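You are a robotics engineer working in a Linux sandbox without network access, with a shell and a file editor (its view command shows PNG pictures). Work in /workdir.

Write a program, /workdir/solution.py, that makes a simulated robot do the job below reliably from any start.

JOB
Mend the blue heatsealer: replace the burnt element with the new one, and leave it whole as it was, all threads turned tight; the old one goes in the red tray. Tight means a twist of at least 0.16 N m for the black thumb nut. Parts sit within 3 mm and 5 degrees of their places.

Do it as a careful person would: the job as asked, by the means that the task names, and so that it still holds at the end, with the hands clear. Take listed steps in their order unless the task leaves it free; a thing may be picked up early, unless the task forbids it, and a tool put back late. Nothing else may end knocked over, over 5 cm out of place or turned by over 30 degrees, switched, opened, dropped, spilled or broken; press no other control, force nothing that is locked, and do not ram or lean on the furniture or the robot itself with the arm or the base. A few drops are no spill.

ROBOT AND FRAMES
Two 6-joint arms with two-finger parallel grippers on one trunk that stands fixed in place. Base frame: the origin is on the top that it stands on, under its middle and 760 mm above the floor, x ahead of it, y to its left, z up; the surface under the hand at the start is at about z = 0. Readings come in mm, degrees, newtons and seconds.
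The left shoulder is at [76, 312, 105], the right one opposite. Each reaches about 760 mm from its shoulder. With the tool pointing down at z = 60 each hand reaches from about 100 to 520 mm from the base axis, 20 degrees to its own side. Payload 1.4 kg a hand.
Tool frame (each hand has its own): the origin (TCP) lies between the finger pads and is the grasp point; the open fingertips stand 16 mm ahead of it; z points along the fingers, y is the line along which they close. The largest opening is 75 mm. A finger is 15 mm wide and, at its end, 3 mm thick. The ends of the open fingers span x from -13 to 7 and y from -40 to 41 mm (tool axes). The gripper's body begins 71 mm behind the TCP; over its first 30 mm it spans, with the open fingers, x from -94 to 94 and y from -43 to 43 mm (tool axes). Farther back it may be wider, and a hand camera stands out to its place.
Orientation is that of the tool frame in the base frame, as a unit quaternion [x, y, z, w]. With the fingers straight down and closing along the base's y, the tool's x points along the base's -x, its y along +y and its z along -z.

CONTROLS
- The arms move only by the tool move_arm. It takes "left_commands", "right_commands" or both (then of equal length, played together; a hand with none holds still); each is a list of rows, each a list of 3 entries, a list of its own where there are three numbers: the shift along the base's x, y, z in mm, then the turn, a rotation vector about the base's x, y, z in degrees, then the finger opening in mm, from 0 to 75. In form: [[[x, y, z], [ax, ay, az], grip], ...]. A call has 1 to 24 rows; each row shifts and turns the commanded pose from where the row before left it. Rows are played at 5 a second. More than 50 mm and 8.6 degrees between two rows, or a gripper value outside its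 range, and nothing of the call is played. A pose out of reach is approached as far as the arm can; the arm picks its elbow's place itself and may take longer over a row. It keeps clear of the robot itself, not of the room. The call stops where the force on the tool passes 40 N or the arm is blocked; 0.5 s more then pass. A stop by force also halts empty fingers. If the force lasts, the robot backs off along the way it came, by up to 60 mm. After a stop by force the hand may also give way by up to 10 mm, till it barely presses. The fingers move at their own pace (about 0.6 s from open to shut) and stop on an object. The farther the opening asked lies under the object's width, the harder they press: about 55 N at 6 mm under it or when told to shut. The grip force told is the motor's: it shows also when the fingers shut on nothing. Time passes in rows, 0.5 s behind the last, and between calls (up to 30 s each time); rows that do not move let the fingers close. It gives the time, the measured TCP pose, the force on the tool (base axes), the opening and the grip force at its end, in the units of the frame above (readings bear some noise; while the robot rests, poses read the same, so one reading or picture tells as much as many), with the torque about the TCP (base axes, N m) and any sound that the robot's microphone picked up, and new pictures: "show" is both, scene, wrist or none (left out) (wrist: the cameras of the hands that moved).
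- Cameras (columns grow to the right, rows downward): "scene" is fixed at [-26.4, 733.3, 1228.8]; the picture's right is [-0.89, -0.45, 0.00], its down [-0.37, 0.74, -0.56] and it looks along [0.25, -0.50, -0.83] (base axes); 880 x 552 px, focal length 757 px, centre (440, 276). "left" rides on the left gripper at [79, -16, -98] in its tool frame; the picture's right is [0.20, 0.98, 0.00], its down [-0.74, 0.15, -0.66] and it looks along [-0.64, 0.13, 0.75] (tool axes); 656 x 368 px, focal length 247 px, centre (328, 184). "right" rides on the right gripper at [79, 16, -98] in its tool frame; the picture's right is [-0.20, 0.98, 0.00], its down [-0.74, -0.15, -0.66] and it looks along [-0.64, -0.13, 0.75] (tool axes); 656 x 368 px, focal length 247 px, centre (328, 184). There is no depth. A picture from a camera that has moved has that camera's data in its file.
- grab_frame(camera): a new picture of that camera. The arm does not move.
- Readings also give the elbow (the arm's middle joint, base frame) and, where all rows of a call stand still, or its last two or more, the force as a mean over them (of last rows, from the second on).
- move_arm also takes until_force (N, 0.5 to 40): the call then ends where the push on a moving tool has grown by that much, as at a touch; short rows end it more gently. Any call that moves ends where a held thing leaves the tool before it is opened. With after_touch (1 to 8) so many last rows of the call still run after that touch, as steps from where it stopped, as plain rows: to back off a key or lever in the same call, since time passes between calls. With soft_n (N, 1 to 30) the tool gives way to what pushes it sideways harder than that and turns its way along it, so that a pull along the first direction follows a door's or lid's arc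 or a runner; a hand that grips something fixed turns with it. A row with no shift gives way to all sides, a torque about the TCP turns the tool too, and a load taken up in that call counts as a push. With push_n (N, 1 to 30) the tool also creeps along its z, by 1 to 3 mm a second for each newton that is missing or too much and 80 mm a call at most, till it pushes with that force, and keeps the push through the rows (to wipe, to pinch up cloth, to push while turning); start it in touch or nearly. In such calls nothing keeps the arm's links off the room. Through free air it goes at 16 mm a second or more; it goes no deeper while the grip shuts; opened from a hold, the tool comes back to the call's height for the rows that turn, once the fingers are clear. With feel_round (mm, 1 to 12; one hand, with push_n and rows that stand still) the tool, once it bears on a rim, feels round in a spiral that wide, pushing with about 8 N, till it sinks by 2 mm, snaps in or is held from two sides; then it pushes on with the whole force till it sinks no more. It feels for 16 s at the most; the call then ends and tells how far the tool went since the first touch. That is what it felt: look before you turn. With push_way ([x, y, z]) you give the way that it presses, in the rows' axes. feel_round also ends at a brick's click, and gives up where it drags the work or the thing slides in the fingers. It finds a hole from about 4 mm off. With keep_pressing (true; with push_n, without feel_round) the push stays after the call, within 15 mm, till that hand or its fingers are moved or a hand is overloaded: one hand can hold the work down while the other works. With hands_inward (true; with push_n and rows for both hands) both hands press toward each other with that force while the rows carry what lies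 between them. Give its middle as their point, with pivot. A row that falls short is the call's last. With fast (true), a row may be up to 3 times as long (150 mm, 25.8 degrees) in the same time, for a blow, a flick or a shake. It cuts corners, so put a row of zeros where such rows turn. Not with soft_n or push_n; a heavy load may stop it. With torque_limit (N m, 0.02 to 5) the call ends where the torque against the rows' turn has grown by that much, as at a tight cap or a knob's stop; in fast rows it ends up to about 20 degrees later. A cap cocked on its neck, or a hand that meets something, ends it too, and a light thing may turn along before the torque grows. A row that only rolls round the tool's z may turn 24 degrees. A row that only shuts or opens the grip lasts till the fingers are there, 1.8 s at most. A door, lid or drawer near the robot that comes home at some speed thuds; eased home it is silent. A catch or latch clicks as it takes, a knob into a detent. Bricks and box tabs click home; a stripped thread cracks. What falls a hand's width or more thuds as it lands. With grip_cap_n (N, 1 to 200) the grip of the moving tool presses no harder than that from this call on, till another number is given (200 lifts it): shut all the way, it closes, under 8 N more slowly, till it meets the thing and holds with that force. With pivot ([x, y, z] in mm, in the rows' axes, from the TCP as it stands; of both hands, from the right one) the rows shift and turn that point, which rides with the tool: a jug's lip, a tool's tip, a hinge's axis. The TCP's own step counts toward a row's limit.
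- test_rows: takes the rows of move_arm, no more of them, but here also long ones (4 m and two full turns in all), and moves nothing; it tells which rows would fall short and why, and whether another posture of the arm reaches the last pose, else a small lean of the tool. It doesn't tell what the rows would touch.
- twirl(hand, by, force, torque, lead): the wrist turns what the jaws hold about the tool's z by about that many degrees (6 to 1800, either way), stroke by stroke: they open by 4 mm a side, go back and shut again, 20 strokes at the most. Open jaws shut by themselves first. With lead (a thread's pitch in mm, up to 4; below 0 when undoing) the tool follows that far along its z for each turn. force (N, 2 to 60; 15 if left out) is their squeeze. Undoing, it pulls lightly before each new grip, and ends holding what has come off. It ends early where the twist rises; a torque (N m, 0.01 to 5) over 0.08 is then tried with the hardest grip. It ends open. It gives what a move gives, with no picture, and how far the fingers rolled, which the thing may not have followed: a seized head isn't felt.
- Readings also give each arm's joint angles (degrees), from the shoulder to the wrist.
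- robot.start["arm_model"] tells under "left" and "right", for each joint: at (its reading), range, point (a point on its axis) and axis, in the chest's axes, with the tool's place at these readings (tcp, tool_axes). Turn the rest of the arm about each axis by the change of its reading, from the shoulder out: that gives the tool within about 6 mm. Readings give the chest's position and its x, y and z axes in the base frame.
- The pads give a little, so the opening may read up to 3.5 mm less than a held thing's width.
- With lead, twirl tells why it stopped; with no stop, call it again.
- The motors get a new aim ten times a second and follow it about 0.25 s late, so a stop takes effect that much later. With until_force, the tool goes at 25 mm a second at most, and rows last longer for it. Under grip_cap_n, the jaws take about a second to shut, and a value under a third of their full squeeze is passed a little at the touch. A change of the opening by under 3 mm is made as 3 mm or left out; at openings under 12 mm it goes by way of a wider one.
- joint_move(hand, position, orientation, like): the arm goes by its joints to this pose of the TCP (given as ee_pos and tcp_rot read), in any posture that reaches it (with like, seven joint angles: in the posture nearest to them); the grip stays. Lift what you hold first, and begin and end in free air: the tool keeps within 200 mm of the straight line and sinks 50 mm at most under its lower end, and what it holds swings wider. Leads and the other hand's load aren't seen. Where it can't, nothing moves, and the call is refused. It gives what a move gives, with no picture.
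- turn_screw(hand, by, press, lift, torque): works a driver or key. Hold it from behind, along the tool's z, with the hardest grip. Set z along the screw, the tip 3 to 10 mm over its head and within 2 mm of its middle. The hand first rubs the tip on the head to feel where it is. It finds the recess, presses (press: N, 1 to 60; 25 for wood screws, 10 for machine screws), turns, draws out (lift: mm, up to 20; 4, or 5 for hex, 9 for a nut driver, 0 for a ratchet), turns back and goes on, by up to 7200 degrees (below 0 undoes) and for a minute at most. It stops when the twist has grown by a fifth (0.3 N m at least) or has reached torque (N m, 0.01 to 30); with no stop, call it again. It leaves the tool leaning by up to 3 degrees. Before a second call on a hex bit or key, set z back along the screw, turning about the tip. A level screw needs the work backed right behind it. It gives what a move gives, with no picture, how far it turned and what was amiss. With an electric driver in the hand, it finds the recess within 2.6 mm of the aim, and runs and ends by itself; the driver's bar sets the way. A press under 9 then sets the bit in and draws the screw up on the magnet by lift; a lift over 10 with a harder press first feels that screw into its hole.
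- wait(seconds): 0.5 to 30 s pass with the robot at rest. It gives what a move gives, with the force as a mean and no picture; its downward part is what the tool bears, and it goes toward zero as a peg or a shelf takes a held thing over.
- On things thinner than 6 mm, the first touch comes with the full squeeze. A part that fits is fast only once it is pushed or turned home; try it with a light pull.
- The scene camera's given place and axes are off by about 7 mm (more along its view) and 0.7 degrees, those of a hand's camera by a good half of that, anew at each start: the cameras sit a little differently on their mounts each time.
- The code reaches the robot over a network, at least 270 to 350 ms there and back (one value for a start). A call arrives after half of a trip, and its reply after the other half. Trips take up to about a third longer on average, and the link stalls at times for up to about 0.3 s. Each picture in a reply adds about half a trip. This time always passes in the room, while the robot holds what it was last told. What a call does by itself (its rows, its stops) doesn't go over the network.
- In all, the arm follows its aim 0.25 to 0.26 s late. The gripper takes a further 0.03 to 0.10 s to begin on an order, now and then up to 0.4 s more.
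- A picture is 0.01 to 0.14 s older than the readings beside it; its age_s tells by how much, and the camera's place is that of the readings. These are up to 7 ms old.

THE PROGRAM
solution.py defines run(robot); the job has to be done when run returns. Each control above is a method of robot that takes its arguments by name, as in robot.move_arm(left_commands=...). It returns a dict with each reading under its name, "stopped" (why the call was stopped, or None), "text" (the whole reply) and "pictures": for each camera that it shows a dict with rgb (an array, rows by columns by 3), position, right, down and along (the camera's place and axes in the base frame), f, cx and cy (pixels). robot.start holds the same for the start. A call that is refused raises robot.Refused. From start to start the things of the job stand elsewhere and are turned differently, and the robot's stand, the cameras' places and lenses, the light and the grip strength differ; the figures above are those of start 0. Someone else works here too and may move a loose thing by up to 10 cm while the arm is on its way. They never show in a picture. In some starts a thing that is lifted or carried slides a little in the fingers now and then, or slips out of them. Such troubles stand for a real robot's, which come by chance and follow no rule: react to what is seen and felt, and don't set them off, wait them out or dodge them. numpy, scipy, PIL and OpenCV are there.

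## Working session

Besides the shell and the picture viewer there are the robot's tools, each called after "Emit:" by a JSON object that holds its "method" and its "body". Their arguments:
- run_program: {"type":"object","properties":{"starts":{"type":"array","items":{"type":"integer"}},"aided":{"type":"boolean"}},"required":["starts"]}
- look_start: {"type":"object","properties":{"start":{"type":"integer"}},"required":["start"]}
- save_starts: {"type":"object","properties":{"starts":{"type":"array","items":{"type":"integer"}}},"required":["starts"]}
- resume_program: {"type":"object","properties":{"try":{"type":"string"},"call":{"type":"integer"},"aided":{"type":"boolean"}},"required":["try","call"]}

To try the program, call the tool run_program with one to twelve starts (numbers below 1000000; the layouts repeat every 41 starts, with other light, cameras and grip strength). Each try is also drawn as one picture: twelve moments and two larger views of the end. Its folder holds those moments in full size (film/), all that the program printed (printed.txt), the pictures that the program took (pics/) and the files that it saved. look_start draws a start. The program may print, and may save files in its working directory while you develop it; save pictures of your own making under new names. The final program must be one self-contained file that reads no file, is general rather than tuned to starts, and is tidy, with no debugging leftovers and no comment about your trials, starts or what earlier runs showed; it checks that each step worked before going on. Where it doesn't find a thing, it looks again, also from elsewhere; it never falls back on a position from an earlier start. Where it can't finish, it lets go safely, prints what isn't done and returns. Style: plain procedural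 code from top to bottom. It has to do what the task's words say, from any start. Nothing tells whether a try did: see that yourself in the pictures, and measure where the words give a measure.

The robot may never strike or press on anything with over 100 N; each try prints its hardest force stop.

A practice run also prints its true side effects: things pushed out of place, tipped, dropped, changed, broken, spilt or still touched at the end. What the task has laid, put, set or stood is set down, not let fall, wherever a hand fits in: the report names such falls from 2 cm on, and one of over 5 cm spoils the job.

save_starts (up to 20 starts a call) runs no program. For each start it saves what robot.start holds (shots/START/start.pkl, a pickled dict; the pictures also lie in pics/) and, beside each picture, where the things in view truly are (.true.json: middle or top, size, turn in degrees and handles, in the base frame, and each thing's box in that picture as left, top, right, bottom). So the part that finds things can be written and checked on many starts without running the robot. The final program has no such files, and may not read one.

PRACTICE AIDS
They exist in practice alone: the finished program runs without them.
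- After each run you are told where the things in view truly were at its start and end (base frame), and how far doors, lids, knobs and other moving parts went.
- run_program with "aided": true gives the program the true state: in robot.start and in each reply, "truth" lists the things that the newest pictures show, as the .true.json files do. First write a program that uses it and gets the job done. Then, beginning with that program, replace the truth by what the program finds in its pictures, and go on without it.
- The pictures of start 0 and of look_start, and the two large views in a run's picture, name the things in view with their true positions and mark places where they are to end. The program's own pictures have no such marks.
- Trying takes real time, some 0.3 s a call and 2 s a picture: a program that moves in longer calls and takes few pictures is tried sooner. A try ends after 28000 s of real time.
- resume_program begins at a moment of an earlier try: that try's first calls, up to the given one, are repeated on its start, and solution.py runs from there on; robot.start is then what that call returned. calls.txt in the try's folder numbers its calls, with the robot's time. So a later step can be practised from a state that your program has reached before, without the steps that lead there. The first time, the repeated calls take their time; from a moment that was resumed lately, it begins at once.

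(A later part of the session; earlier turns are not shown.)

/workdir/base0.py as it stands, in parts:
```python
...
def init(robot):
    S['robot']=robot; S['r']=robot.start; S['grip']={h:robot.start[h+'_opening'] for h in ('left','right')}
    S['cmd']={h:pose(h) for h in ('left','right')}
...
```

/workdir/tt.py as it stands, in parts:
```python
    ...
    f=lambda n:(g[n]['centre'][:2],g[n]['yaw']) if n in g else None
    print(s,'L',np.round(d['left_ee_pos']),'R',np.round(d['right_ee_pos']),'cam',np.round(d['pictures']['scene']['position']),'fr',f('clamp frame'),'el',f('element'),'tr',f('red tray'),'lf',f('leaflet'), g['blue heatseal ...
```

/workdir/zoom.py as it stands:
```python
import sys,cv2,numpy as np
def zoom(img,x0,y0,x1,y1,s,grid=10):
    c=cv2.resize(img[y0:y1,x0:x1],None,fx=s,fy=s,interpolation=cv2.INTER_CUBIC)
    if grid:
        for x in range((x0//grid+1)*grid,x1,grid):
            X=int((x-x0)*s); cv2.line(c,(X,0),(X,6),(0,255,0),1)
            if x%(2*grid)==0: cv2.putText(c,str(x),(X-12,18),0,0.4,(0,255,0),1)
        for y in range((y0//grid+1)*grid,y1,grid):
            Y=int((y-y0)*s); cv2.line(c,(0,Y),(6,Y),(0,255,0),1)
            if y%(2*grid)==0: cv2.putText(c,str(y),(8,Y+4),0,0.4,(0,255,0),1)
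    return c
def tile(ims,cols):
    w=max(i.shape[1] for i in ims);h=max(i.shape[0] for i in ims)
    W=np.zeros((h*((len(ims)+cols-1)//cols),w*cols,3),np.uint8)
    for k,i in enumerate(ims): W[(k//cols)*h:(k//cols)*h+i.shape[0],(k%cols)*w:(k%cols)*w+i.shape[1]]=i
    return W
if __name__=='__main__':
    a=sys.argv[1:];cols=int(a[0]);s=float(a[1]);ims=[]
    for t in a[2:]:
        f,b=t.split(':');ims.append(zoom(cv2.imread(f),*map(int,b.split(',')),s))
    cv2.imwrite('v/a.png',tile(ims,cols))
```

View /workdir/v/a.png

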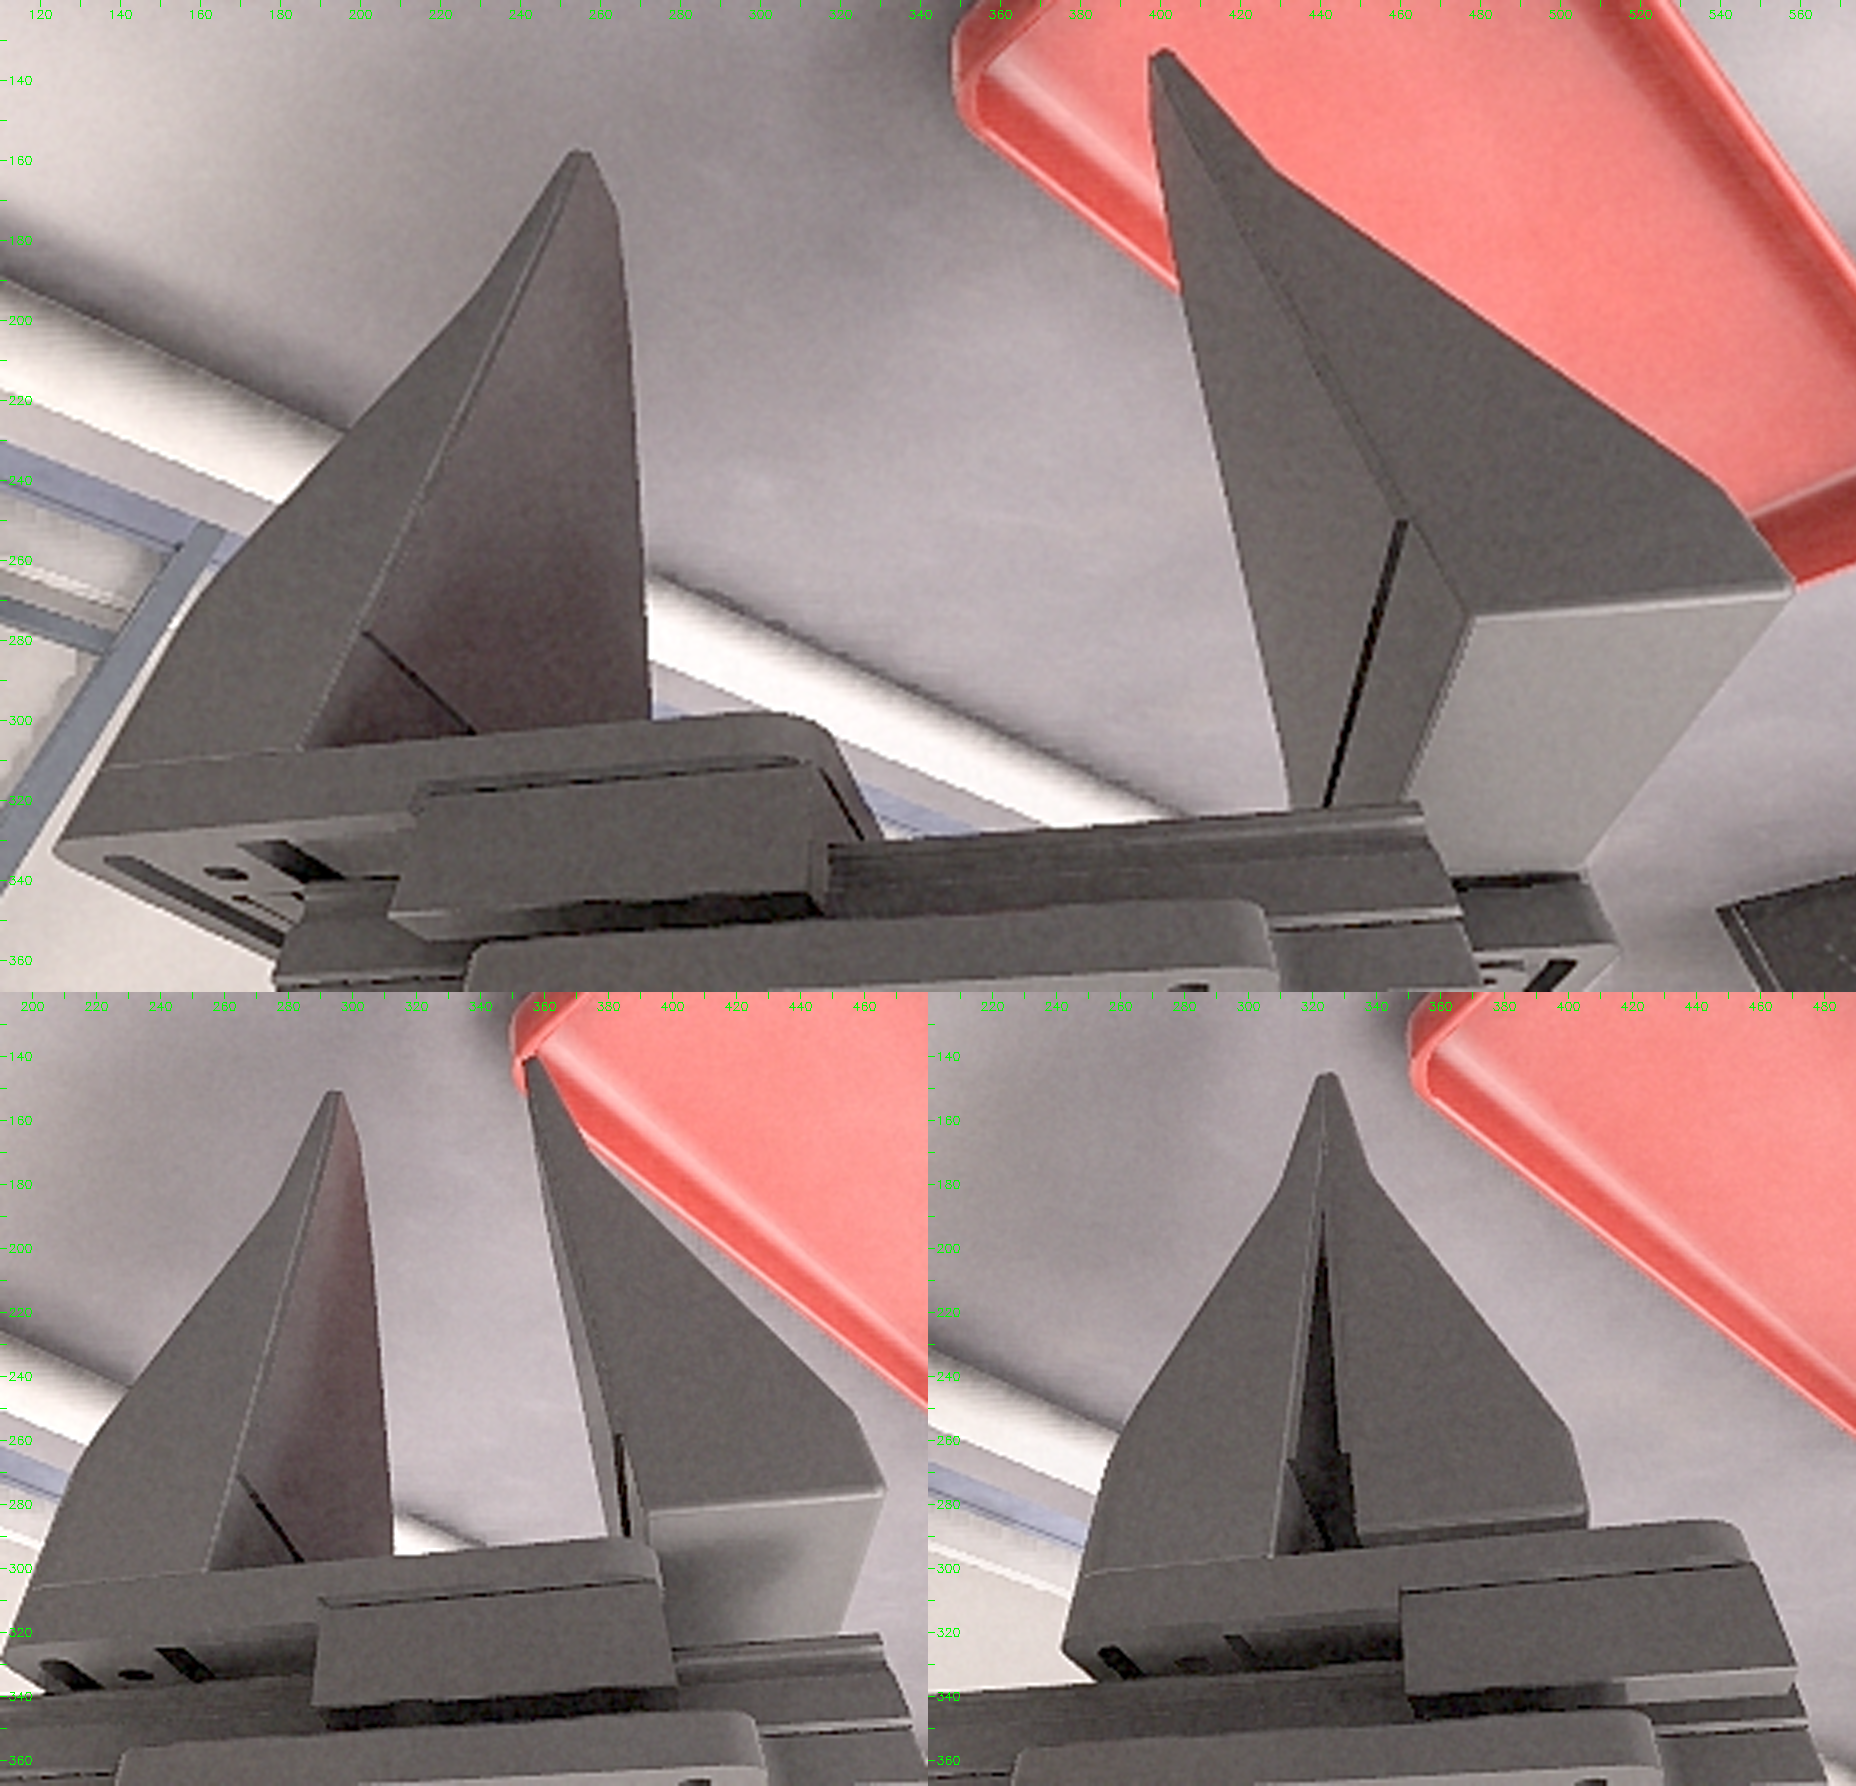

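```bash
cd /workdir; cat > fingers_fit.py <<'E'
import pickle,numpy as np,cv2,glob
from scipy.spatial.transform import Rotation as Rot
from scipy.optimize import least_squares
from scipy.sparse import lil_matrix
np.set_printoptions(suppress=True,precision=2,linewidth=160)
# nominal mount
Rs=[];ts=[]
D=[pickle.load(open(f'shots/{s}/start.pkl','rb')) for s in range(40)]
M=np.diag([1,-1,1.]);F=np.diag([-1,1,1.])
for d in D:
    for h in ['right','left']:
        p=d['pictures'][h];R=Rot.from_quat(d[h+'_tcp_rot']).as_matrix()
        Rc=R.T@np.c_[p['right'],p['down'],p['along']];t=R.T@(p['position']-d[h+'_ee_pos'])
        if h=='left': Rc=M@Rc@F;t=M@t
        Rs.append(Rc);ts.append(t)
R0=Rot.from_matrix(Rs).mean().as_matrix();t0=np.mean(ts,0)
print(repr(np.round(R0,5)),t0,np.std(ts,0),np.std((Rot.from_matrix(Rs)*Rot.from_matrix(R0).inv()).as_rotvec(degrees=True),0), Rot.from_matrix(R0).as_rotvec())
f=246.6
def proj(P,c):
    R=R0@Rot.from_rotvec(c[3:],degrees=True).as_matrix();q=(P-t0-c[:3])@R
    return q[:,:2]/q[:,2:]*f+[327.5,183.5]
o75=dict(A1=(136.25,312),A2=(160,268.75),A3=(228.75,193.75),A4=(253,158),A5=(257.5,158),A6=(264.5,172.5),B2=(397.5,146),B3=(398,133.75),B4=(402.5,132.5),B5=(429.5,162.5),B6=(540.5,241.25),B7=(558.75,267.5))
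o30=dict(A1=(198.75,305.9),A2=(214.4,267.8),A3=(276.6,185.9),A4=(292.5,151.6),A5=(297.2,151.25),A6=(301.9,164.7),B2=(355,153.75),B3=(354.7,141.25),B4=(359,140.6),B5=(375.9,171.6),B6=(456.6,250.6),B7=(466.6,275.6))
V={}
for k in o75:
    sg=-1 if k[0]=='A' else 1
    r=least_squares(lambda x:np.r_[proj(x[None]+[0,sg*37.5,0],np.zeros(6))[0]+.5-o75[k],proj(x[None]+[0,sg*15,0],np.zeros(6))[0]+.5-o30[k]],[0,0,0.])
    V[k]=r.x;print(k,r.x,r.fun)
E
python3 fingers_fit.py
```

```text
array([[-0.2 , -0.74, -0.64],
       [ 0.98, -0.15, -0.13],
       [ 0.  , -0.66,  0.75]]) [ 78.62  16.3  -98.21] [0.63 0.5  0.24] [0.07 0.07 0.07] [-0.51 -0.63  1.69]
A1 [  8.52 -24.82 -64.82] [-0.01 -0.06  0.01  0.06]
A2 [  5.95 -27.03 -48.83] [ 0.33  2.77 -0.32 -2.68]
A3 [ 13.55  -5.   -17.88] [-0.02 -0.11  0.02  0.1 ]
A4 [10.43 -2.29 13.03] [ 0.05  0.3  -0.05 -0.3 ]
A5 [10.26  0.33 12.66] [ 0.03  0.14 -0.02 -0.14]
A6 [-0.19 -0.01 13.73] [-0.12 -0.73  0.12  0.71]
B2 [ 2.61  0.35 12.47] [ 0.04  0.24 -0.04 -0.25]
B3 [ 8.58  1.22 14.97] [-0.01 -0.08  0.01  0.08]
B4 [ 8.79  3.49 14.79] [ 0.03  0.19 -0.03 -0.19]
B5 [  9.77   8.22 -14.  ] [ 0.04  0.28 -0.05 -0.29]
B6 [ 10.02  25.62 -56.47] [-0. -0.  0.  0.]
B7 [  9.92  25.27 -64.34] [-0.04 -0.45  0.05  0.47]
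```

```bash
cd /workdir; cat >> fingers_fit.py <<'E'
np.set_printoptions(precision=5);print(repr(Rot.from_matrix(R0).as_rotvec()));np.set_printoptions(precision=2)
V['A7']=np.array([-38.,0,-45]);V['B1']=np.array([-38.,0,-45]);V['B8']=np.array([-20.,25,-68]);V['C1']=np.array([30.,0,-70.]);
# far edges: initial guess from the picture
def back(px,y):
    d=R0@np.array([(px[0]-328)/f,(px[1]-184)/f,1]);return t0+d*(y-t0[1])/d[1]
V['A7']=back((273,298),-37.5)+[0,37.5,0];V['B1']=back((432.5,322.5),37.5)-[0,37.5,0];V['B8']=back((506.25,336.25),37.5+25.3)-[0,37.5,0]
del V['C1']
print(V['A7'],V['B1'],V['B8'])
E_=[('A1','A2'),('A2','A3'),('A3','A4'),('A4','A5'),('A5','A6'),('A6','A7'),('B1','B2'),('B2','B3'),('B3','B4'),('B4','B5'),('B5','B6'),('B6','B7'),('B7','B8')]
names=list(V);X=np.array([V[k] for k in names])
ims=[]
cams={}
for s,d in enumerate(D):
    for h in ['right','left']:
        if h=='left' and d['left_ee_pos'][1]<400 and s not in(8,9): continue
        ims.append(((s,h),d['pictures'][h]['rgb'],d[h+'_opening']))
for fn in sorted(glob.glob('runs/*/log.pkl')):
    L=pickle.load(open(fn,'rb'))
    if not isinstance(L,dict): continue
    s=int(fn.split('start')[1].split('/')[0])
    for e in L['log']:
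        if e['tag']=='finger' and e['read'][e['hand']+'_opening']>10: ims.append(((s,e['hand']),e['pic']['rgb'],e['read'][e['hand']+'_opening']))
keys=sorted({k for k,_,_ in ims});C=np.zeros((len(keys),6))
G=[]
for k,im,o in ims:
    if k[1]=='left': im=im[:,::-1]
    g=cv2.GaussianBlur(im.astype(np.float32),(0,0),.7).max(2)
    G.append(g)
ea=[];eb=[];et=[]
for a,b in E_:
    n=max(2,int(np.linalg.norm(V[a]-V[b])/2))
    for t in (np.arange(n)+.5)/n*.84+.08: ea.append(names.index(a));eb.append(names.index(b));et.append(t)
ea=np.array(ea);eb=np.array(eb);et=np.array(et)[:,None]
sg=np.array([-1 if k[0]=='A' else 1 for k in names])
def pts(X,c,o):
    U=proj(X+np.outer(sg,[0,o/2,0]),c);a=U[ea];b=U[eb];t=b-a;t/=np.linalg.norm(t,axis=1)[:,None]
    return a+(b-a)*et,np.c_[t[:,1],-t[:,0]]
def search(g,u,n,W):
    s=np.arange(-W-1,W+1.01,.5)
    xy=(u[:,None]+s[None,:,None]*n[:,None]).astype(np.float32)
    pr=cv2.remap(g,xy[...,0],xy[...,1],cv2.INTER_LINEAR,borderMode=cv2.BORDER_REPLICATE)
    d=pr[:,2:]-pr[:,:-2];ins=np.stack([np.roll(pr,4,1)[:,1:-1]],0)[0]
    sc=d*(ins<110)
    i=np.clip(sc[:,1:-1].argmax(1)+1,1,d.shape[1]-2);r=np.arange(len(u))
    a,b,c=d[r,i-1],d[r,i],d[r,i+1]
    off=s[1:-1][i]+.5*np.clip(.5*(a-c)/np.minimum(a-2*b+c,-1e-6),-1,1)
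    ok=(b>6)&(u[:,1]<360)
    return u+off[:,None]*n,ok
def hide(u,o): return u[:,1]<(285 if o<50 else 300)+(u[:,0]>400)*15*(o>50)
for it,W in enumerate([30,20,10,5,3,3,2,2,2]):
    obs=[]
    for (k,im,o),g in zip(ims,G):
        u,n=pts(X,C[keys.index(k)],o);q,ok=search(g,u,n,W);ok&=hide(u,o)
        if o<40: ok&=~np.isin(ea,[names.index('B1'),names.index('B2'),names.index('B7')])
        obs.append((keys.index(k),o,q,ok))
    def res1(X,c,o,q,ok):
        u,n=pts(X,c,o);return ((q-u)*n).sum(1)[ok]
    pri=np.array([2.5,2.5,4,.3,.3,.3])
    if it<4:
        for j in range(len(keys)):
            C[j]=least_squares(lambda c:np.concatenate([res1(X,c,o,q,ok) for jj,o,q,ok in obs if jj==j]+[c/pri*2]),C[j],loss='soft_l1',f_scale=max(.5,W/10)).x
        continue
    X0=np.array([V[k] for k in names]);nx=X.size
    def unpack(x): return x[:nx].reshape(-1,3),x[nx:].reshape(-1,6)
    def full(x):
        X,C=unpack(x);return np.concatenate([res1(X,C[j],o,q,ok)/.6 for j,o,q,ok in obs]+[(C/pri).ravel(),((X-X0)/4).ravel()])
    x=np.r_[X.ravel(),C.ravel()]
    for gn in range(2):
        r=full(x);J=np.zeros((len(r),len(x)))
        for i in range(nx):
            e=np.zeros(len(x));e[i]=1e-3;J[:,i]=(full(x+e)-r)/1e-3
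        own=np.concatenate([np.full(ok.sum(),j) for j,o,q,ok in obs]+[np.repeat(np.arange(len(keys)),6),np.full(nx,-1)])
        for i in range(6):
            e=np.zeros(len(x));e[nx+i::6]=1e-3;dd=(full(x+e)-r)/1e-3
            m=own>=0;J[np.nonzero(m)[0],nx+6*own[m]+i]=dd[m]
        nobs=sum(ok.sum() for _,_,_,ok in obs)
        w=np.ones(len(r));w[:nobs]=1/(1+r[:nobs]**2)
        x=x-np.linalg.solve((J*w[:,None]).T@J,(J*w[:,None]).T@r)
    X,C=unpack(x);print(it,np.median(abs(r[:nobs]))*.6,nobs)
for k,x in zip(names,X): print(k,x)
print(C.mean(0),C.std(0))
for k,c in list(zip(keys,C))[:24]: print(k,c)
pickle.dump((names,X,dict(zip(keys,C))),open('fing.pkl','wb'))
from zoom import *
out=[]
for (k,im,o) in [ims[0],ims[1],ims[9],ims[-2]]:
    if k[1]=='left': im=im[:,::-1]
    z=zoom(im[...,::-1].copy(),110,120,580,368,2,0);u,n=pts(X,C[keys.index(k)],o)
    for p in u: cv2.circle(z,tuple(((p+.5-[110,120])*2).astype(int)),1,(0,255,0),-1)
    out.append(z)
cv2.imwrite('v/a.png',tile(out,2))
E
time python3 fingers_fit.py | tail -52
```

```text
B3 [ 8.58  1.22 14.97] [-0.01 -0.08  0.01  0.08]
B4 [ 8.79  3.49 14.79] [ 0.03  0.19 -0.03 -0.19]
B5 [  9.77   8.22 -14.  ] [ 0.04  0.28 -0.05 -0.29]
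B6 [ 10.02  25.62 -56.47] [-0. -0.  0.  0.]
B7 [  9.92  25.27 -64.34] [-0.04 -0.45  0.05  0.47]
array([-0.51486, -0.63242,  1.68976])
[-41.03   0.   -40.78] [-45.15   0.   -56.49] [-41.98  25.3  -64.42]
4 0.14862649340339043 12990
5 0.10400506315678124 13024
6 0.09829645343937224 13088
7 0.09605824508094497 12954
8 0.09731152244426329 13095
A1 [  4.71 -25.37 -64.17]
A2 [  6.81 -23.08 -49.73]
A3 [  6.56  -7.8  -12.49]
A4 [ 6.37 -3.14 14.93]
A5 [ 5.56 -0.56 14.81]
A6 [-6.05 -0.04 13.17]
B2 [-9.05 -0.79  9.75]
B3 [ 4.55 -0.19 16.2 ]
B4 [ 6.26  2.29 15.25]
B5 [  6.35   7.22 -12.55]
B6 [  6.31  24.94 -54.71]
B7 [  6.17  24.97 -62.33]
A7 [-48.35  -2.47 -34.11]
B1 [-57.63   2.34 -45.32]
B8 [-41.98  24.05 -63.06]
[ 0.43  0.05 -0.48  0.01 -0.    0.01] [3.74 2.33 3.87 0.21 0.2  0.22]
(0, 'left') [-0.14 -0.47 -4.44 -0.19 -0.06 -0.06]
(0, 'right') [-2.98 -3.   -0.28  0.27 -0.36 -0.12]
(1, 'left') [-1.22  4.33 -2.51  0.2  -0.21 -0.22]
(1, 'right') [ 0.94  0.51 -5.25 -0.07  0.16  0.02]
(2, 'left') [ 2.37 -2.24 -2.96  0.12 -0.09 -0.08]
(2, 'right') [ 2.7   4.13 -3.59 -0.4   0.18 -0.22]
(3, 'left') [-3.33 -1.17  2.37 -0.15  0.07  0.01]
(3, 'right') [ 4.42  0.62 -4.38  0.43  0.06 -0.49]
(4, 'right') [0.5  0.5  0.86 0.17 0.24 0.09]
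(5, 'left') [ 3.32 -4.61 -1.95 -0.32 -0.12 -0.1 ]
(5, 'right') [ 9.46  1.27 -2.12  0.02 -0.12  0.06]
(6, 'right') [-3.71 -2.51  0.41  0.21 -0.04 -0.24]
(7, 'left') [ 5.32 -0.42 -3.86 -0.03 -0.08  0.11]
(7, 'right') [ 2.6  -0.72 -2.36  0.1   0.1   0.01]
(8, 'left') [-5.03 -0.02  2.53  0.18  0.15  0.41]
(8, 'right') [-3.77 -0.85  1.68 -0.16  0.14 -0.29]
(9, 'left') [-1.   -1.23  1.68 -0.16  0.09  0.12]
(9, 'right') [ 1.79  2.13  4.82 -0.1   0.08  0.19]
(10, 'left') [1.11 2.77 2.25 0.32 0.29 0.1 ]
(10, 'right') [-1.95 -2.25  1.2   0.04 -0.15 -0.32]
(11, 'left') [-4.79 -4.72  3.29 -0.32  0.3   0.13]
(11, 'right') [ 0.87  0.06 -2.17 -0.19  0.17  0.38]
(12, 'left') [ 3.41 -1.34 -2.46 -0.26  0.19  0.03]
(12, 'right') [ 3.17  1.22 -1.17 -0.34  0.24  0.34]
real	0m5.919s
user	0m6.879s
sys	0m0.500s
```

View /workdir/v/a.png

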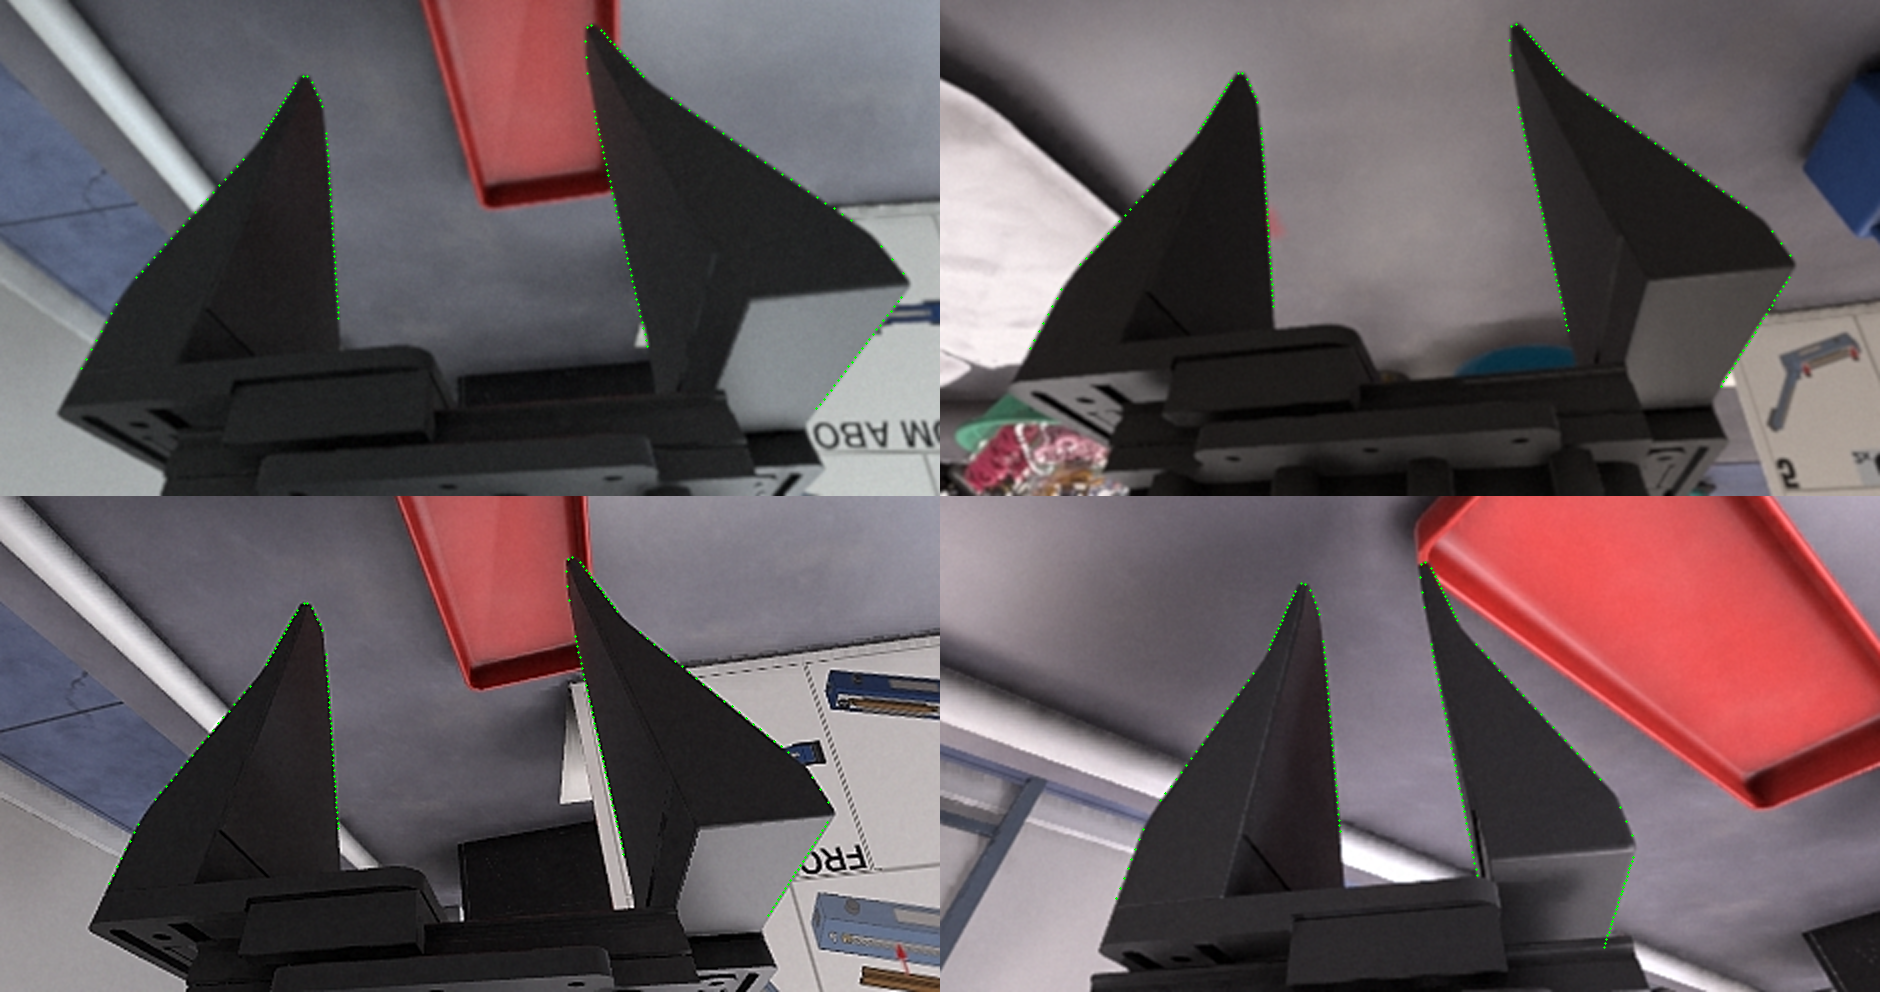

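```bash
cd /workdir; cat > eng0.py <<'E'
import numpy as np, cv2
from scipy.spatial.transform import Rotation as Rot
EX,EY,EZ=np.eye(3)
def pose(p=(0,0,0),R=None):
    T=np.eye(4);T[:3,3]=p
    if R is not None: T[:3,:3]=R
    return T
def rot(v): return Rot.from_rotvec(v,degrees=True).as_matrix()
def inv(T): return pose(-T[:3,:3].T@T[:3,3],T[:3,:3].T)
def app(T,P): return np.asarray(P)@T[:3,:3].T+T[:3,3]
def unit(v): return v/np.maximum(np.linalg.norm(v,axis=-1,keepdims=True),1e-9)
def twist(x,c):
    R=rot(x[3:]);return pose(c+x[:3]-R@c,R)
def untwist(T,c): return np.r_[app(T,c)-c,Rot.from_matrix(T[:3,:3]).as_rotvec(degrees=True)]
# edge rows: point, tangent, two face normals, rounding, id
def line(a,b,n1,n2,r=0,n=None,step=3,tag=0):
    a,b=np.array(a,float),np.array(b,float)
    n=n or max(2,int(np.linalg.norm(b-a)/step))
    t=(np.arange(n)[:,None]+.5)/n
    return np.c_[a+(b-a)*t,np.tile(np.r_[unit(b-a),n1,n2,r,tag],(n,1))]
def ring(c,r,n=24,sign=1,up=1,tag=0):
    a=np.arange(n)*2*np.pi/n;d=np.c_[np.cos(a),np.sin(a),0*a]
    return np.c_[c+r*d,np.cross(EZ,d),np.tile(EZ*up,(n,1)),sign*d,np.zeros(n),np.full(n,tag)]
def project(cam,P):
    q=(P-cam['T'][:3,3])@cam['T'][:3,:3]
    return q[...,:2]/np.maximum(q[...,2:],1.)*cam['f']+cam['c']
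def outline(E,T,eye):
    P=app(T,E[:,:3]);t,n1,n2=[E[:,i:i+3]@T[:3,:3].T for i in(3,6,9)];r=E[:,12]
    v=unit(eye-P);dist=np.linalg.norm(eye-P,axis=1)
    n=unit(np.cross(t,v));n*=np.sign((n*(n1+n2)).sum(1))[:,None]
    P=P+r[:,None]*unit(n+v*(r/dist)[:,None])
    v=unit(eye-P);a,b=(n1*v).sum(1),(n2*v).sum(1)
    ok=np.where(r>0,a*b<0,np.maximum(a,b)>0.03)
    return P,t,ok
def blocked(P,eye,solids):
    hit=np.zeros(len(P),bool)
    for T,kind,lo,hi in solids:
        Ti=inv(T);o=app(Ti,eye);d=app(Ti,P)-o;d[np.abs(d)<1e-9]=1e-9
        a,b=(np.array(lo)-o)/d,(np.array(hi)-o)/d
        t0,t1=np.minimum(a,b).max(1),np.maximum(a,b).min(1)
        if kind=='cyl':
            c=(np.array(lo)+hi)[:2]/2;r=(hi[0]-lo[0])/2;e=o[:2]-c
            A=(d[:,:2]**2).sum(1);B=d[:,:2]@e;D=B*B-A*(e@e-r*r);s=np.sqrt(np.maximum(D,0))
            t0=np.maximum(t0,(-B-s)/A);t1=np.minimum(t1,(-B+s)/A)
        L=np.linalg.norm(d,axis=1)
        hit|=((np.minimum(t1,1)-np.maximum(t0,0))*L>0.5)
    return hit
FA=np.array([[4.71,-25.37,-64.17],[6.81,-23.08,-49.73],[6.56,-7.8,-12.49],[6.37,-3.14,14.93],[5.56,-.56,14.81],[-6.05,-.04,13.17],[-48.35,-2.47,-34.11]])
FB=np.array([[-57.63,2.34,-45.32],[-9.05,-.79,9.75],[4.55,-.19,16.2],[6.26,2.29,15.25],[6.35,7.22,-12.55],[6.31,24.94,-54.71],[6.17,24.97,-62.33],[-41.98,24.05,-63.06]])
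R0=Rot.from_rotvec([-0.51486,-0.63242,1.68976]).as_matrix();t0=np.array([78.62,16.3,-98.21])
def mount(h,c=np.zeros(6)):
    T=pose(t0+c[:3],R0@rot(c[3:]))
    if h=='left': T=np.diag([1,-1,1,1.])@T@np.diag([-1,1,1,1.])
    return T
def finger_mask(h,Tm,opening,cam):
    c=dict(cam,T=Tm);m=np.zeros((368,656),np.uint8);s=np.array([1,-1 if h=='left' else 1,1])
    A=FA-[0,opening/2,0];B=FB+[0,opening/2,0]
    for poly in [np.r_[A,[[-60,-opening/2,-66],[6,-opening/2-26,-72]]],np.r_[B,[[-60,opening/2,-66]]],
                 np.array([[-50,-70,-62],[-50,70,-62],[20,70,-95],[20,-70,-95.]]),np.array([[-10,-opening/2-27,-62],[-10,-opening/2+45,-62],[10,-opening/2+45,-80],[10,-opening/2-27,-80.]])]:
        cv2.fillPoly(m,[np.round(project(c,poly*s)).astype(np.int32)],1)
    return cv2.dilate(m,np.ones((9,9),np.uint8))>0
def visible(cam,items,others=()):
    eye=cam['T'][:3,3]
    solids=[(T,)+s for sh,T in list(items)+list(others) for s in sh['solids']]
    o=[outline(sh['edges'],T,eye) for sh,T in items]
    P,t,ok=[np.concatenate(x) for x in zip(*o)]
    u=project(cam,P);H,W=cam['rgb'].shape[:2]
    ok&=((P-eye)@cam['T'][:3,2]>15)&(u[:,0]>3)&(u[:,0]<W-4)&(u[:,1]>3)&(u[:,1]<H-4)
    i=np.nonzero(ok)[0]
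    ok[i]=~blocked(P[i],eye,solids)&~cam['mask'][u[i,1].astype(int),u[i,0].astype(int)]
    return P,t,ok
def jac(cam,P,c):
    R=cam['T'][:3,:3];q=(P-cam['T'][:3,3])@R;z=q[:,2]
    A=np.zeros((len(P),2,3));A[:,0,0]=A[:,1,1]=1/z;A[:,:,2]=-q[:,:2]/z[:,None]**2
    A=cam['f']*A@R.T
    return np.concatenate([A,np.cross((P-c)[:,None],A)*np.pi/180],2)
def normals(cam,P,t):
    d=unit(project(cam,P+.1*t)-project(cam,P));return np.c_[d[:,1],-d[:,0]]
def prep(cam):
    im=cam['rgb'].astype(np.float32);im=np.sqrt(im+8)*16
    cam['im']=cv2.GaussianBlur(im,(0,0),.6)
    b=cv2.GaussianBlur(im,(0,0),1.);gx=cv2.Sobel(b,-1,1,0)/8;gy=cv2.Sobel(b,-1,0,1)/8
    xx,xy,yy=(gx*gx).sum(2),(gx*gy).sum(2),(gy*gy).sum(2)
    mag=np.sqrt(xx+yy);ang=.5*np.arctan2(2*xy,xx-yy);s=mag**2/(mag**2+36)
    cam['ori']=[s*np.cos(ang-k*np.pi/8)**8 for k in range(8)];cam['blur']={}
def score_maps(cam,sig):
    if sig not in cam['blur']:
        cam['blur'][sig]=np.stack([cv2.GaussianBlur(o,(0,0),sig)*np.sqrt(1+sig*sig/2) for o in cam['ori']])
    return cam['blur'][sig]
def coarse(cam,P,t,c,sd,rng,n=1500):
    k=np.round(np.arctan2(*normals(cam,P,t).T[::-1])/(np.pi/8)).astype(int)%8
    u=project(cam,P);J=jac(cam,P,c);H,W=cam['mask'].shape
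    spread=np.sqrt(((J*sd)**2).sum((1,2)).mean())
    X=rng.normal(size=(n*2,6))*sd;X[0]=0
    for sig in [s for s in(8,5,3,2,1.2,.8) if s<=max(spread/3,.8)]:
      for rep in range(2):
        M=score_maps(cam,sig)
        U=u.astype(np.float32)+np.einsum('nij,mj->mni',J.astype(np.float32),X.astype(np.float32),optimize=True)
        x=np.clip(U[...,0]+.5,0,W-1).astype(np.int32);y=np.clip(U[...,1]+.5,0,H-1).astype(np.int32)
        sc=M[k[None],y,x].mean(1)-.004*((X/sd)**2).sum(1)
        best=X[np.argsort(-sc)[:n//25]]
        info=np.einsum('nij,nik->jk',J,J)/len(P)/(sig*.5)**2+np.diag(1/(sd*.4)**2)
        X=np.r_[best,np.repeat(best,24,0)+rng.multivariate_normal(np.zeros(6),np.linalg.inv(info),len(best)*24)]
    return best[0],sc.max()
def search(cam,u,n,W):
    s=np.arange(-W-1,W+1.01,.5);t=np.c_[-n[:,1],n[:,0]];pr=0
    for k in(-1,0,1):
        xy=(u[:,None]+s[None,:,None]*n[:,None]+k*t[:,None]).astype(np.float32)
        pr=pr+cv2.remap(cam['im'],xy[...,0],xy[...,1],cv2.INTER_LINEAR,borderMode=cv2.BORDER_REPLICATE)/3
    d=np.linalg.norm(pr[:,2:]-pr[:,:-2],axis=2);s=s[2:-2]
    a,b,c=d[:,:-2],d[:,1:-1],d[:,2:]
    peak=(b>=a)&(b>c)&(b>4)
    sc=peak*np.sqrt(b)*np.exp(-.5*(s/(W*.6))**2);i=sc.argmax(1);r=np.arange(len(u))
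    a,b,c=a[r,i],b[r,i],c[r,i]
    off=s[i]+.25*(a-c)/np.minimum(a-2*b+c,-1e-6)
    return off,peak[r,i]*b*b/(b*b+100)
def fit(cam,items,c,sd,others=(),wide=True,seed=0):
    sd=np.array(sd,float);x=np.zeros(6);rng=np.random.default_rng(seed)
    mv=lambda x:[(sh,twist(x,c)@T) for sh,T in items]
    for rep in range(2 if wide else 0):
        P,t,ok=visible(cam,mv(x),others);i=np.nonzero(ok)[0]
        if len(i)<10: return None
        i=rng.permutation(i)[:300]
        dx,sc=coarse(cam,P[i],t[i],c+x[:3],sd/(1+2*rep),rng);x=x+dx
    for W in(4,3,3,2,2,2):
        P,t,ok=visible(cam,mv(x),others)
        if ok.sum()<10: return None
        P,t=P[ok],t[ok];u=project(cam,P);n=normals(cam,P,t)
        off,w=search(cam,u,n,W);J=np.einsum('ni,nij->nj',n,jac(cam,P,c+x[:3]));dx=np.zeros(6)
        for k in range(4):
            r=off-J@dx;ww=w/(1+(r/(.22*W))**2)**2
            A=(J*ww[:,None]).T@J+np.diag(1/sd**2);dx=np.linalg.solve(A,(J*ww[:,None]).T@off-x/sd**2)
        x=x+dx
    return dict(x=x,T=twist(x,c),cov=np.linalg.inv(A),share=np.mean((np.abs(r)<1)&(w>.2)),ok=ok,u=u,n=n,off=off,r=r,w=w,ww=ww)
E
cat > geo0.py <<'E'
from eng0 import *
PAR=dict(bx0=-133,bx1=190,by=40,br=5,bz0=4,fx=127,fy=24,fz=65,wx=99,wy=9.5,gx=75,gt=2,gz=74,cx=84,cy=8,cz=70,ex=98,ey=6,ez=68,px=91,pr=2.8,nx=114,nr=13,nz0=71,nz1=81,nh=2.75,lx0=-10,lx1=90,lz0=15,lz1=45)
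TAGS={}
def tg(n): return TAGS.setdefault(n,len(TAGS))
def rect(x,y,z,sign,name,nx=40,ny=6,gap=0):
    o=[]
    for s in(-1,1):
        if gap:
            for q in(-1,1): o.append(line((q*gap,s*y,z),(q*x,s*y,z),EZ,sign*s*EY,n=12,tag=tg(name+'_long')))
        else: o.append(line((-x,s*y,z),(x,s*y,z),EZ,sign*s*EY,n=nx,tag=tg(name+'_long')))
        o.append(line((s*x,-y,z),(s*x,y,z),EZ,sign*s*EX,n=ny,tag=tg(name+'_end')))
    return o
def model(p):
    g=lambda *k:[p[i] for i in k]
    bx0,bx1,by,br,bz0=g('bx0','bx1','by','br','bz0');E=[]
    for s in(-1,1):
        E.append(line((bx0+br,s*(by-br),60-br),(bx1-br,s*(by-br),60-br),EZ,s*EY,br,n=70,tag=tg('body_top')))
        E.append(line((bx0+br,s*(by-br),bz0+br),(bx1-br,s*(by-br),bz0+br),-EZ,s*EY,br,n=40,tag=tg('body_bot')))
        E.append(line((bx0+br,s*(by-br),bz0+br),(bx0+br,s*(by-br),60-br),-EX,s*EY,br,n=12,tag=tg('body_vert')))
    E.append(line((bx0+br,-by+br,60-br),(bx0+br,by-br,60-br),EZ,-EX,br,n=18,tag=tg('body_end')))
    E.append(line((bx0+br,-by+br,bz0+br),(bx0+br,by-br,bz0+br),-EZ,-EX,br,n=18,tag=tg('body_endbot')))
    a,b,c,d=g('lx0','lx1','lz0','lz1')
    for z in(c,d): E.append(line((a,by+.3,z),(b,by+.3,z),EY,EY,n=20,tag=tg('label_long')))
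    for x in(a,b): E.append(line((x,by+.3,c),(x,by+.3,d),EY,EY,n=10,tag=tg('label_end')))
    E+=rect(*g('fx','fy','fz'),1,'frame',ny=14,gap=p['gx'])+rect(*g('wx','wy','fz'),-1,'window')+rect(*g('cx','cy','cz'),1,'cover')
    for s in(-1,1):
        E.append(line((-p['gx'],s*p['fy'],p['gz']),(p['gx'],s*p['fy'],p['gz']),EZ,s*EY,n=30,tag=tg('flange_out')))
        E.append(line((-p['gx'],s*(p['fy']-p['gt']),p['gz']),(p['gx'],s*(p['fy']-p['gt']),p['gz']),EZ,-s*EY,n=30,tag=tg('flange_in')))
        E.append(line((s*p['ex'],-p['ey'],p['ez']),(s*p['ex'],p['ey'],p['ez']),EZ,s*EX,n=6,tag=tg('el_end')))
        for q in(-1,1):
            E.append(line((s*p['cx'],q*p['ey'],p['ez']),(s*p['ex'],q*p['ey'],p['ez']),EZ,q*EY,n=6,tag=tg('el_long')))
            E.append(line((s*p['gx'],q*p['fy'],65),(s*p['gx'],q*p['fy'],p['gz']),s*EX,q*EY,n=4,tag=tg('flange_end')))
        E.append(ring((s*p['px'],0,p['ez']),p['pr'],12,-1,tag=tg('el_hole')))
        E.append(ring((s*p['nx'],0,p['nz1']),p['nr'],32,tag=tg('nut_top')))
        E.append(ring((s*p['nx'],0,p['nz0']),p['nr'],32,up=-1,tag=tg('nut_bot')))
        E.append(ring((s*p['nx'],0,p['nz1']),p['nh'],12,-1,tag=tg('nut_hole')))
    S=[('box',(bx0+1.5,-by+1.5,bz0+1.5),(bx1-1.5,by-1.5,58.5)),('box',(bx0+5,-by+5,50),(bx1-5,by-5,60)),('box',(-p['cx'],-p['cy'],60),(p['cx'],p['cy'],p['cz'])),('box',(-p['ex'],-p['ey'],60),(p['ex'],p['ey'],p['ez']))]
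    for s in(-1,1):
        S.append(('cyl',(s*p['nx']-p['nr'],-p['nr'],p['nz0']),(s*p['nx']+p['nr'],p['nr'],p['nz1'])))
        y=sorted([s*p['fy'],s*(p['fy']-p['gt'])]);S.append(('box',(-p['gx'],y[0],62),(p['gx'],y[1],p['gz'])))
    return dict(edges=np.concatenate(E),solids=S)
E
cat > ba0.py <<'E'
import pickle,sys,time
from geo0 import *
from zoom import *
np.set_printoptions(suppress=True,precision=2,linewidth=160)
_,_,CAM=pickle.load(open('fing.pkl','rb'))
def load(fn,tag='sealer'):
    L=pickle.load(open(fn,'rb'));s=int(fn.split('start')[1].split('/')[0]);out=[]
    t=[x for x in L['start']['truth'] if x['name']=='clamp frame'][0]['centre']
    Ts=pose((t[0],t[1],0),rot([0,0,90]))
    for e in L['log']:
        if e['tag']!=tag: continue
        h=e['hand'];p=e['pic'];Tn=pose(p['position'],Rot.from_matrix(np.c_[p['right'],p['down'],p['along']]).as_matrix())
        Tt=pose(e['read'][h+'_ee_pos'],Tn[:3,:3]@mount(h)[:3,:3].T);Tm=mount(h,CAM[(s,h)])
        cam=dict(rgb=p['rgb'],f=p['f'],c=np.array([p['cx']-.5,p['cy']-.5]),T=Tt@Tm,tool=Tt,Tm=Tm,Ts=Ts,e=e,h=h,start=L['start'])
        cam['mask']=finger_mask(h,Tm,e['read'][h+'_opening'],cam);prep(cam);out.append(cam)
    return out
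def draw(cam,items,s=1.5,others=()):
    z=zoom(cam['rgb'][...,::-1].copy(),0,0,656,368,s,0);P,t,ok=visible(cam,items,others)
    for p in project(cam,P[ok]): cv2.circle(z,tuple(((p+.5)*s).astype(int)),1,(0,255,0),-1)
    return z
if __name__=='__main__':
    cams=load('runs/004_start8/log.pkl');M=model(PAR);out=[]
    for cam in cams:
        t=time.time();r=fit(cam,[(M,cam['Ts'])],cam['tool'][:3,3],[5,5,5,2.5,2.5,2.5])
        print(r['x'],round(r['share'],2),round(time.time()-t,2));out.append(draw(cam,[(M,r['T']@cam['Ts'])],1))
    cv2.imwrite('v/a.png',tile(out[0:20:2][:9],3))
E
python3 ba0.py
```

```text
[-0.58  4.41  0.07  2.04 -2.15 -1.03] 0.79 0.22
[-0.18  4.94  0.38  1.7  -2.16 -1.16] 0.78 0.2
[-1.84  5.49  0.56  2.11 -1.86 -1.03] 0.85 0.16
[-1.72  6.28  1.97  2.33 -1.71 -1.12] 0.86 0.17
[-3.09  6.57  1.86  2.6  -1.32 -1.17] 0.87 0.17
[-4.18  6.68  1.42  2.83 -1.4  -1.16] 0.87 0.17
[-4.35  8.34  2.42  2.59 -1.28 -1.26] 0.87 0.17
[-4.99  8.83  1.94  3.05 -1.17 -1.19] 0.86 0.16
[-4.02  9.88  5.48  3.26 -0.93 -1.13] 0.77 0.15
[-4.31  9.58  8.57  2.65 -1.11 -1.74] 0.79 0.2
[-1.4   8.01  4.84  3.13 -1.48 -1.53] 0.81 0.2
[-0.88  7.88  3.57  2.8  -1.68 -1.41] 0.76 0.2
[-0.72  6.46  4.28  2.81 -1.85 -1.37] 0.69 0.21
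[-3.78  8.66  7.36  3.5  -1.72 -0.93] 0.8 0.21
[-3.35  1.89 -6.26  0.24  5.48  0.77] 0.42 0.21
[-0.92  3.26  2.17  2.78 -1.97 -0.98] 0.74 0.2
[-1.84  6.79  3.53  2.7  -1.7  -1.2 ] 0.78 0.17
[-1.86  7.22  3.73  2.76 -1.33 -1.15] 0.87 0.17
[-2.05  7.29  2.83  3.04 -1.74 -0.97] 0.83 0.17
[-1.32  7.56  3.41  2.86 -1.85 -1.32] 0.84 0.17
```

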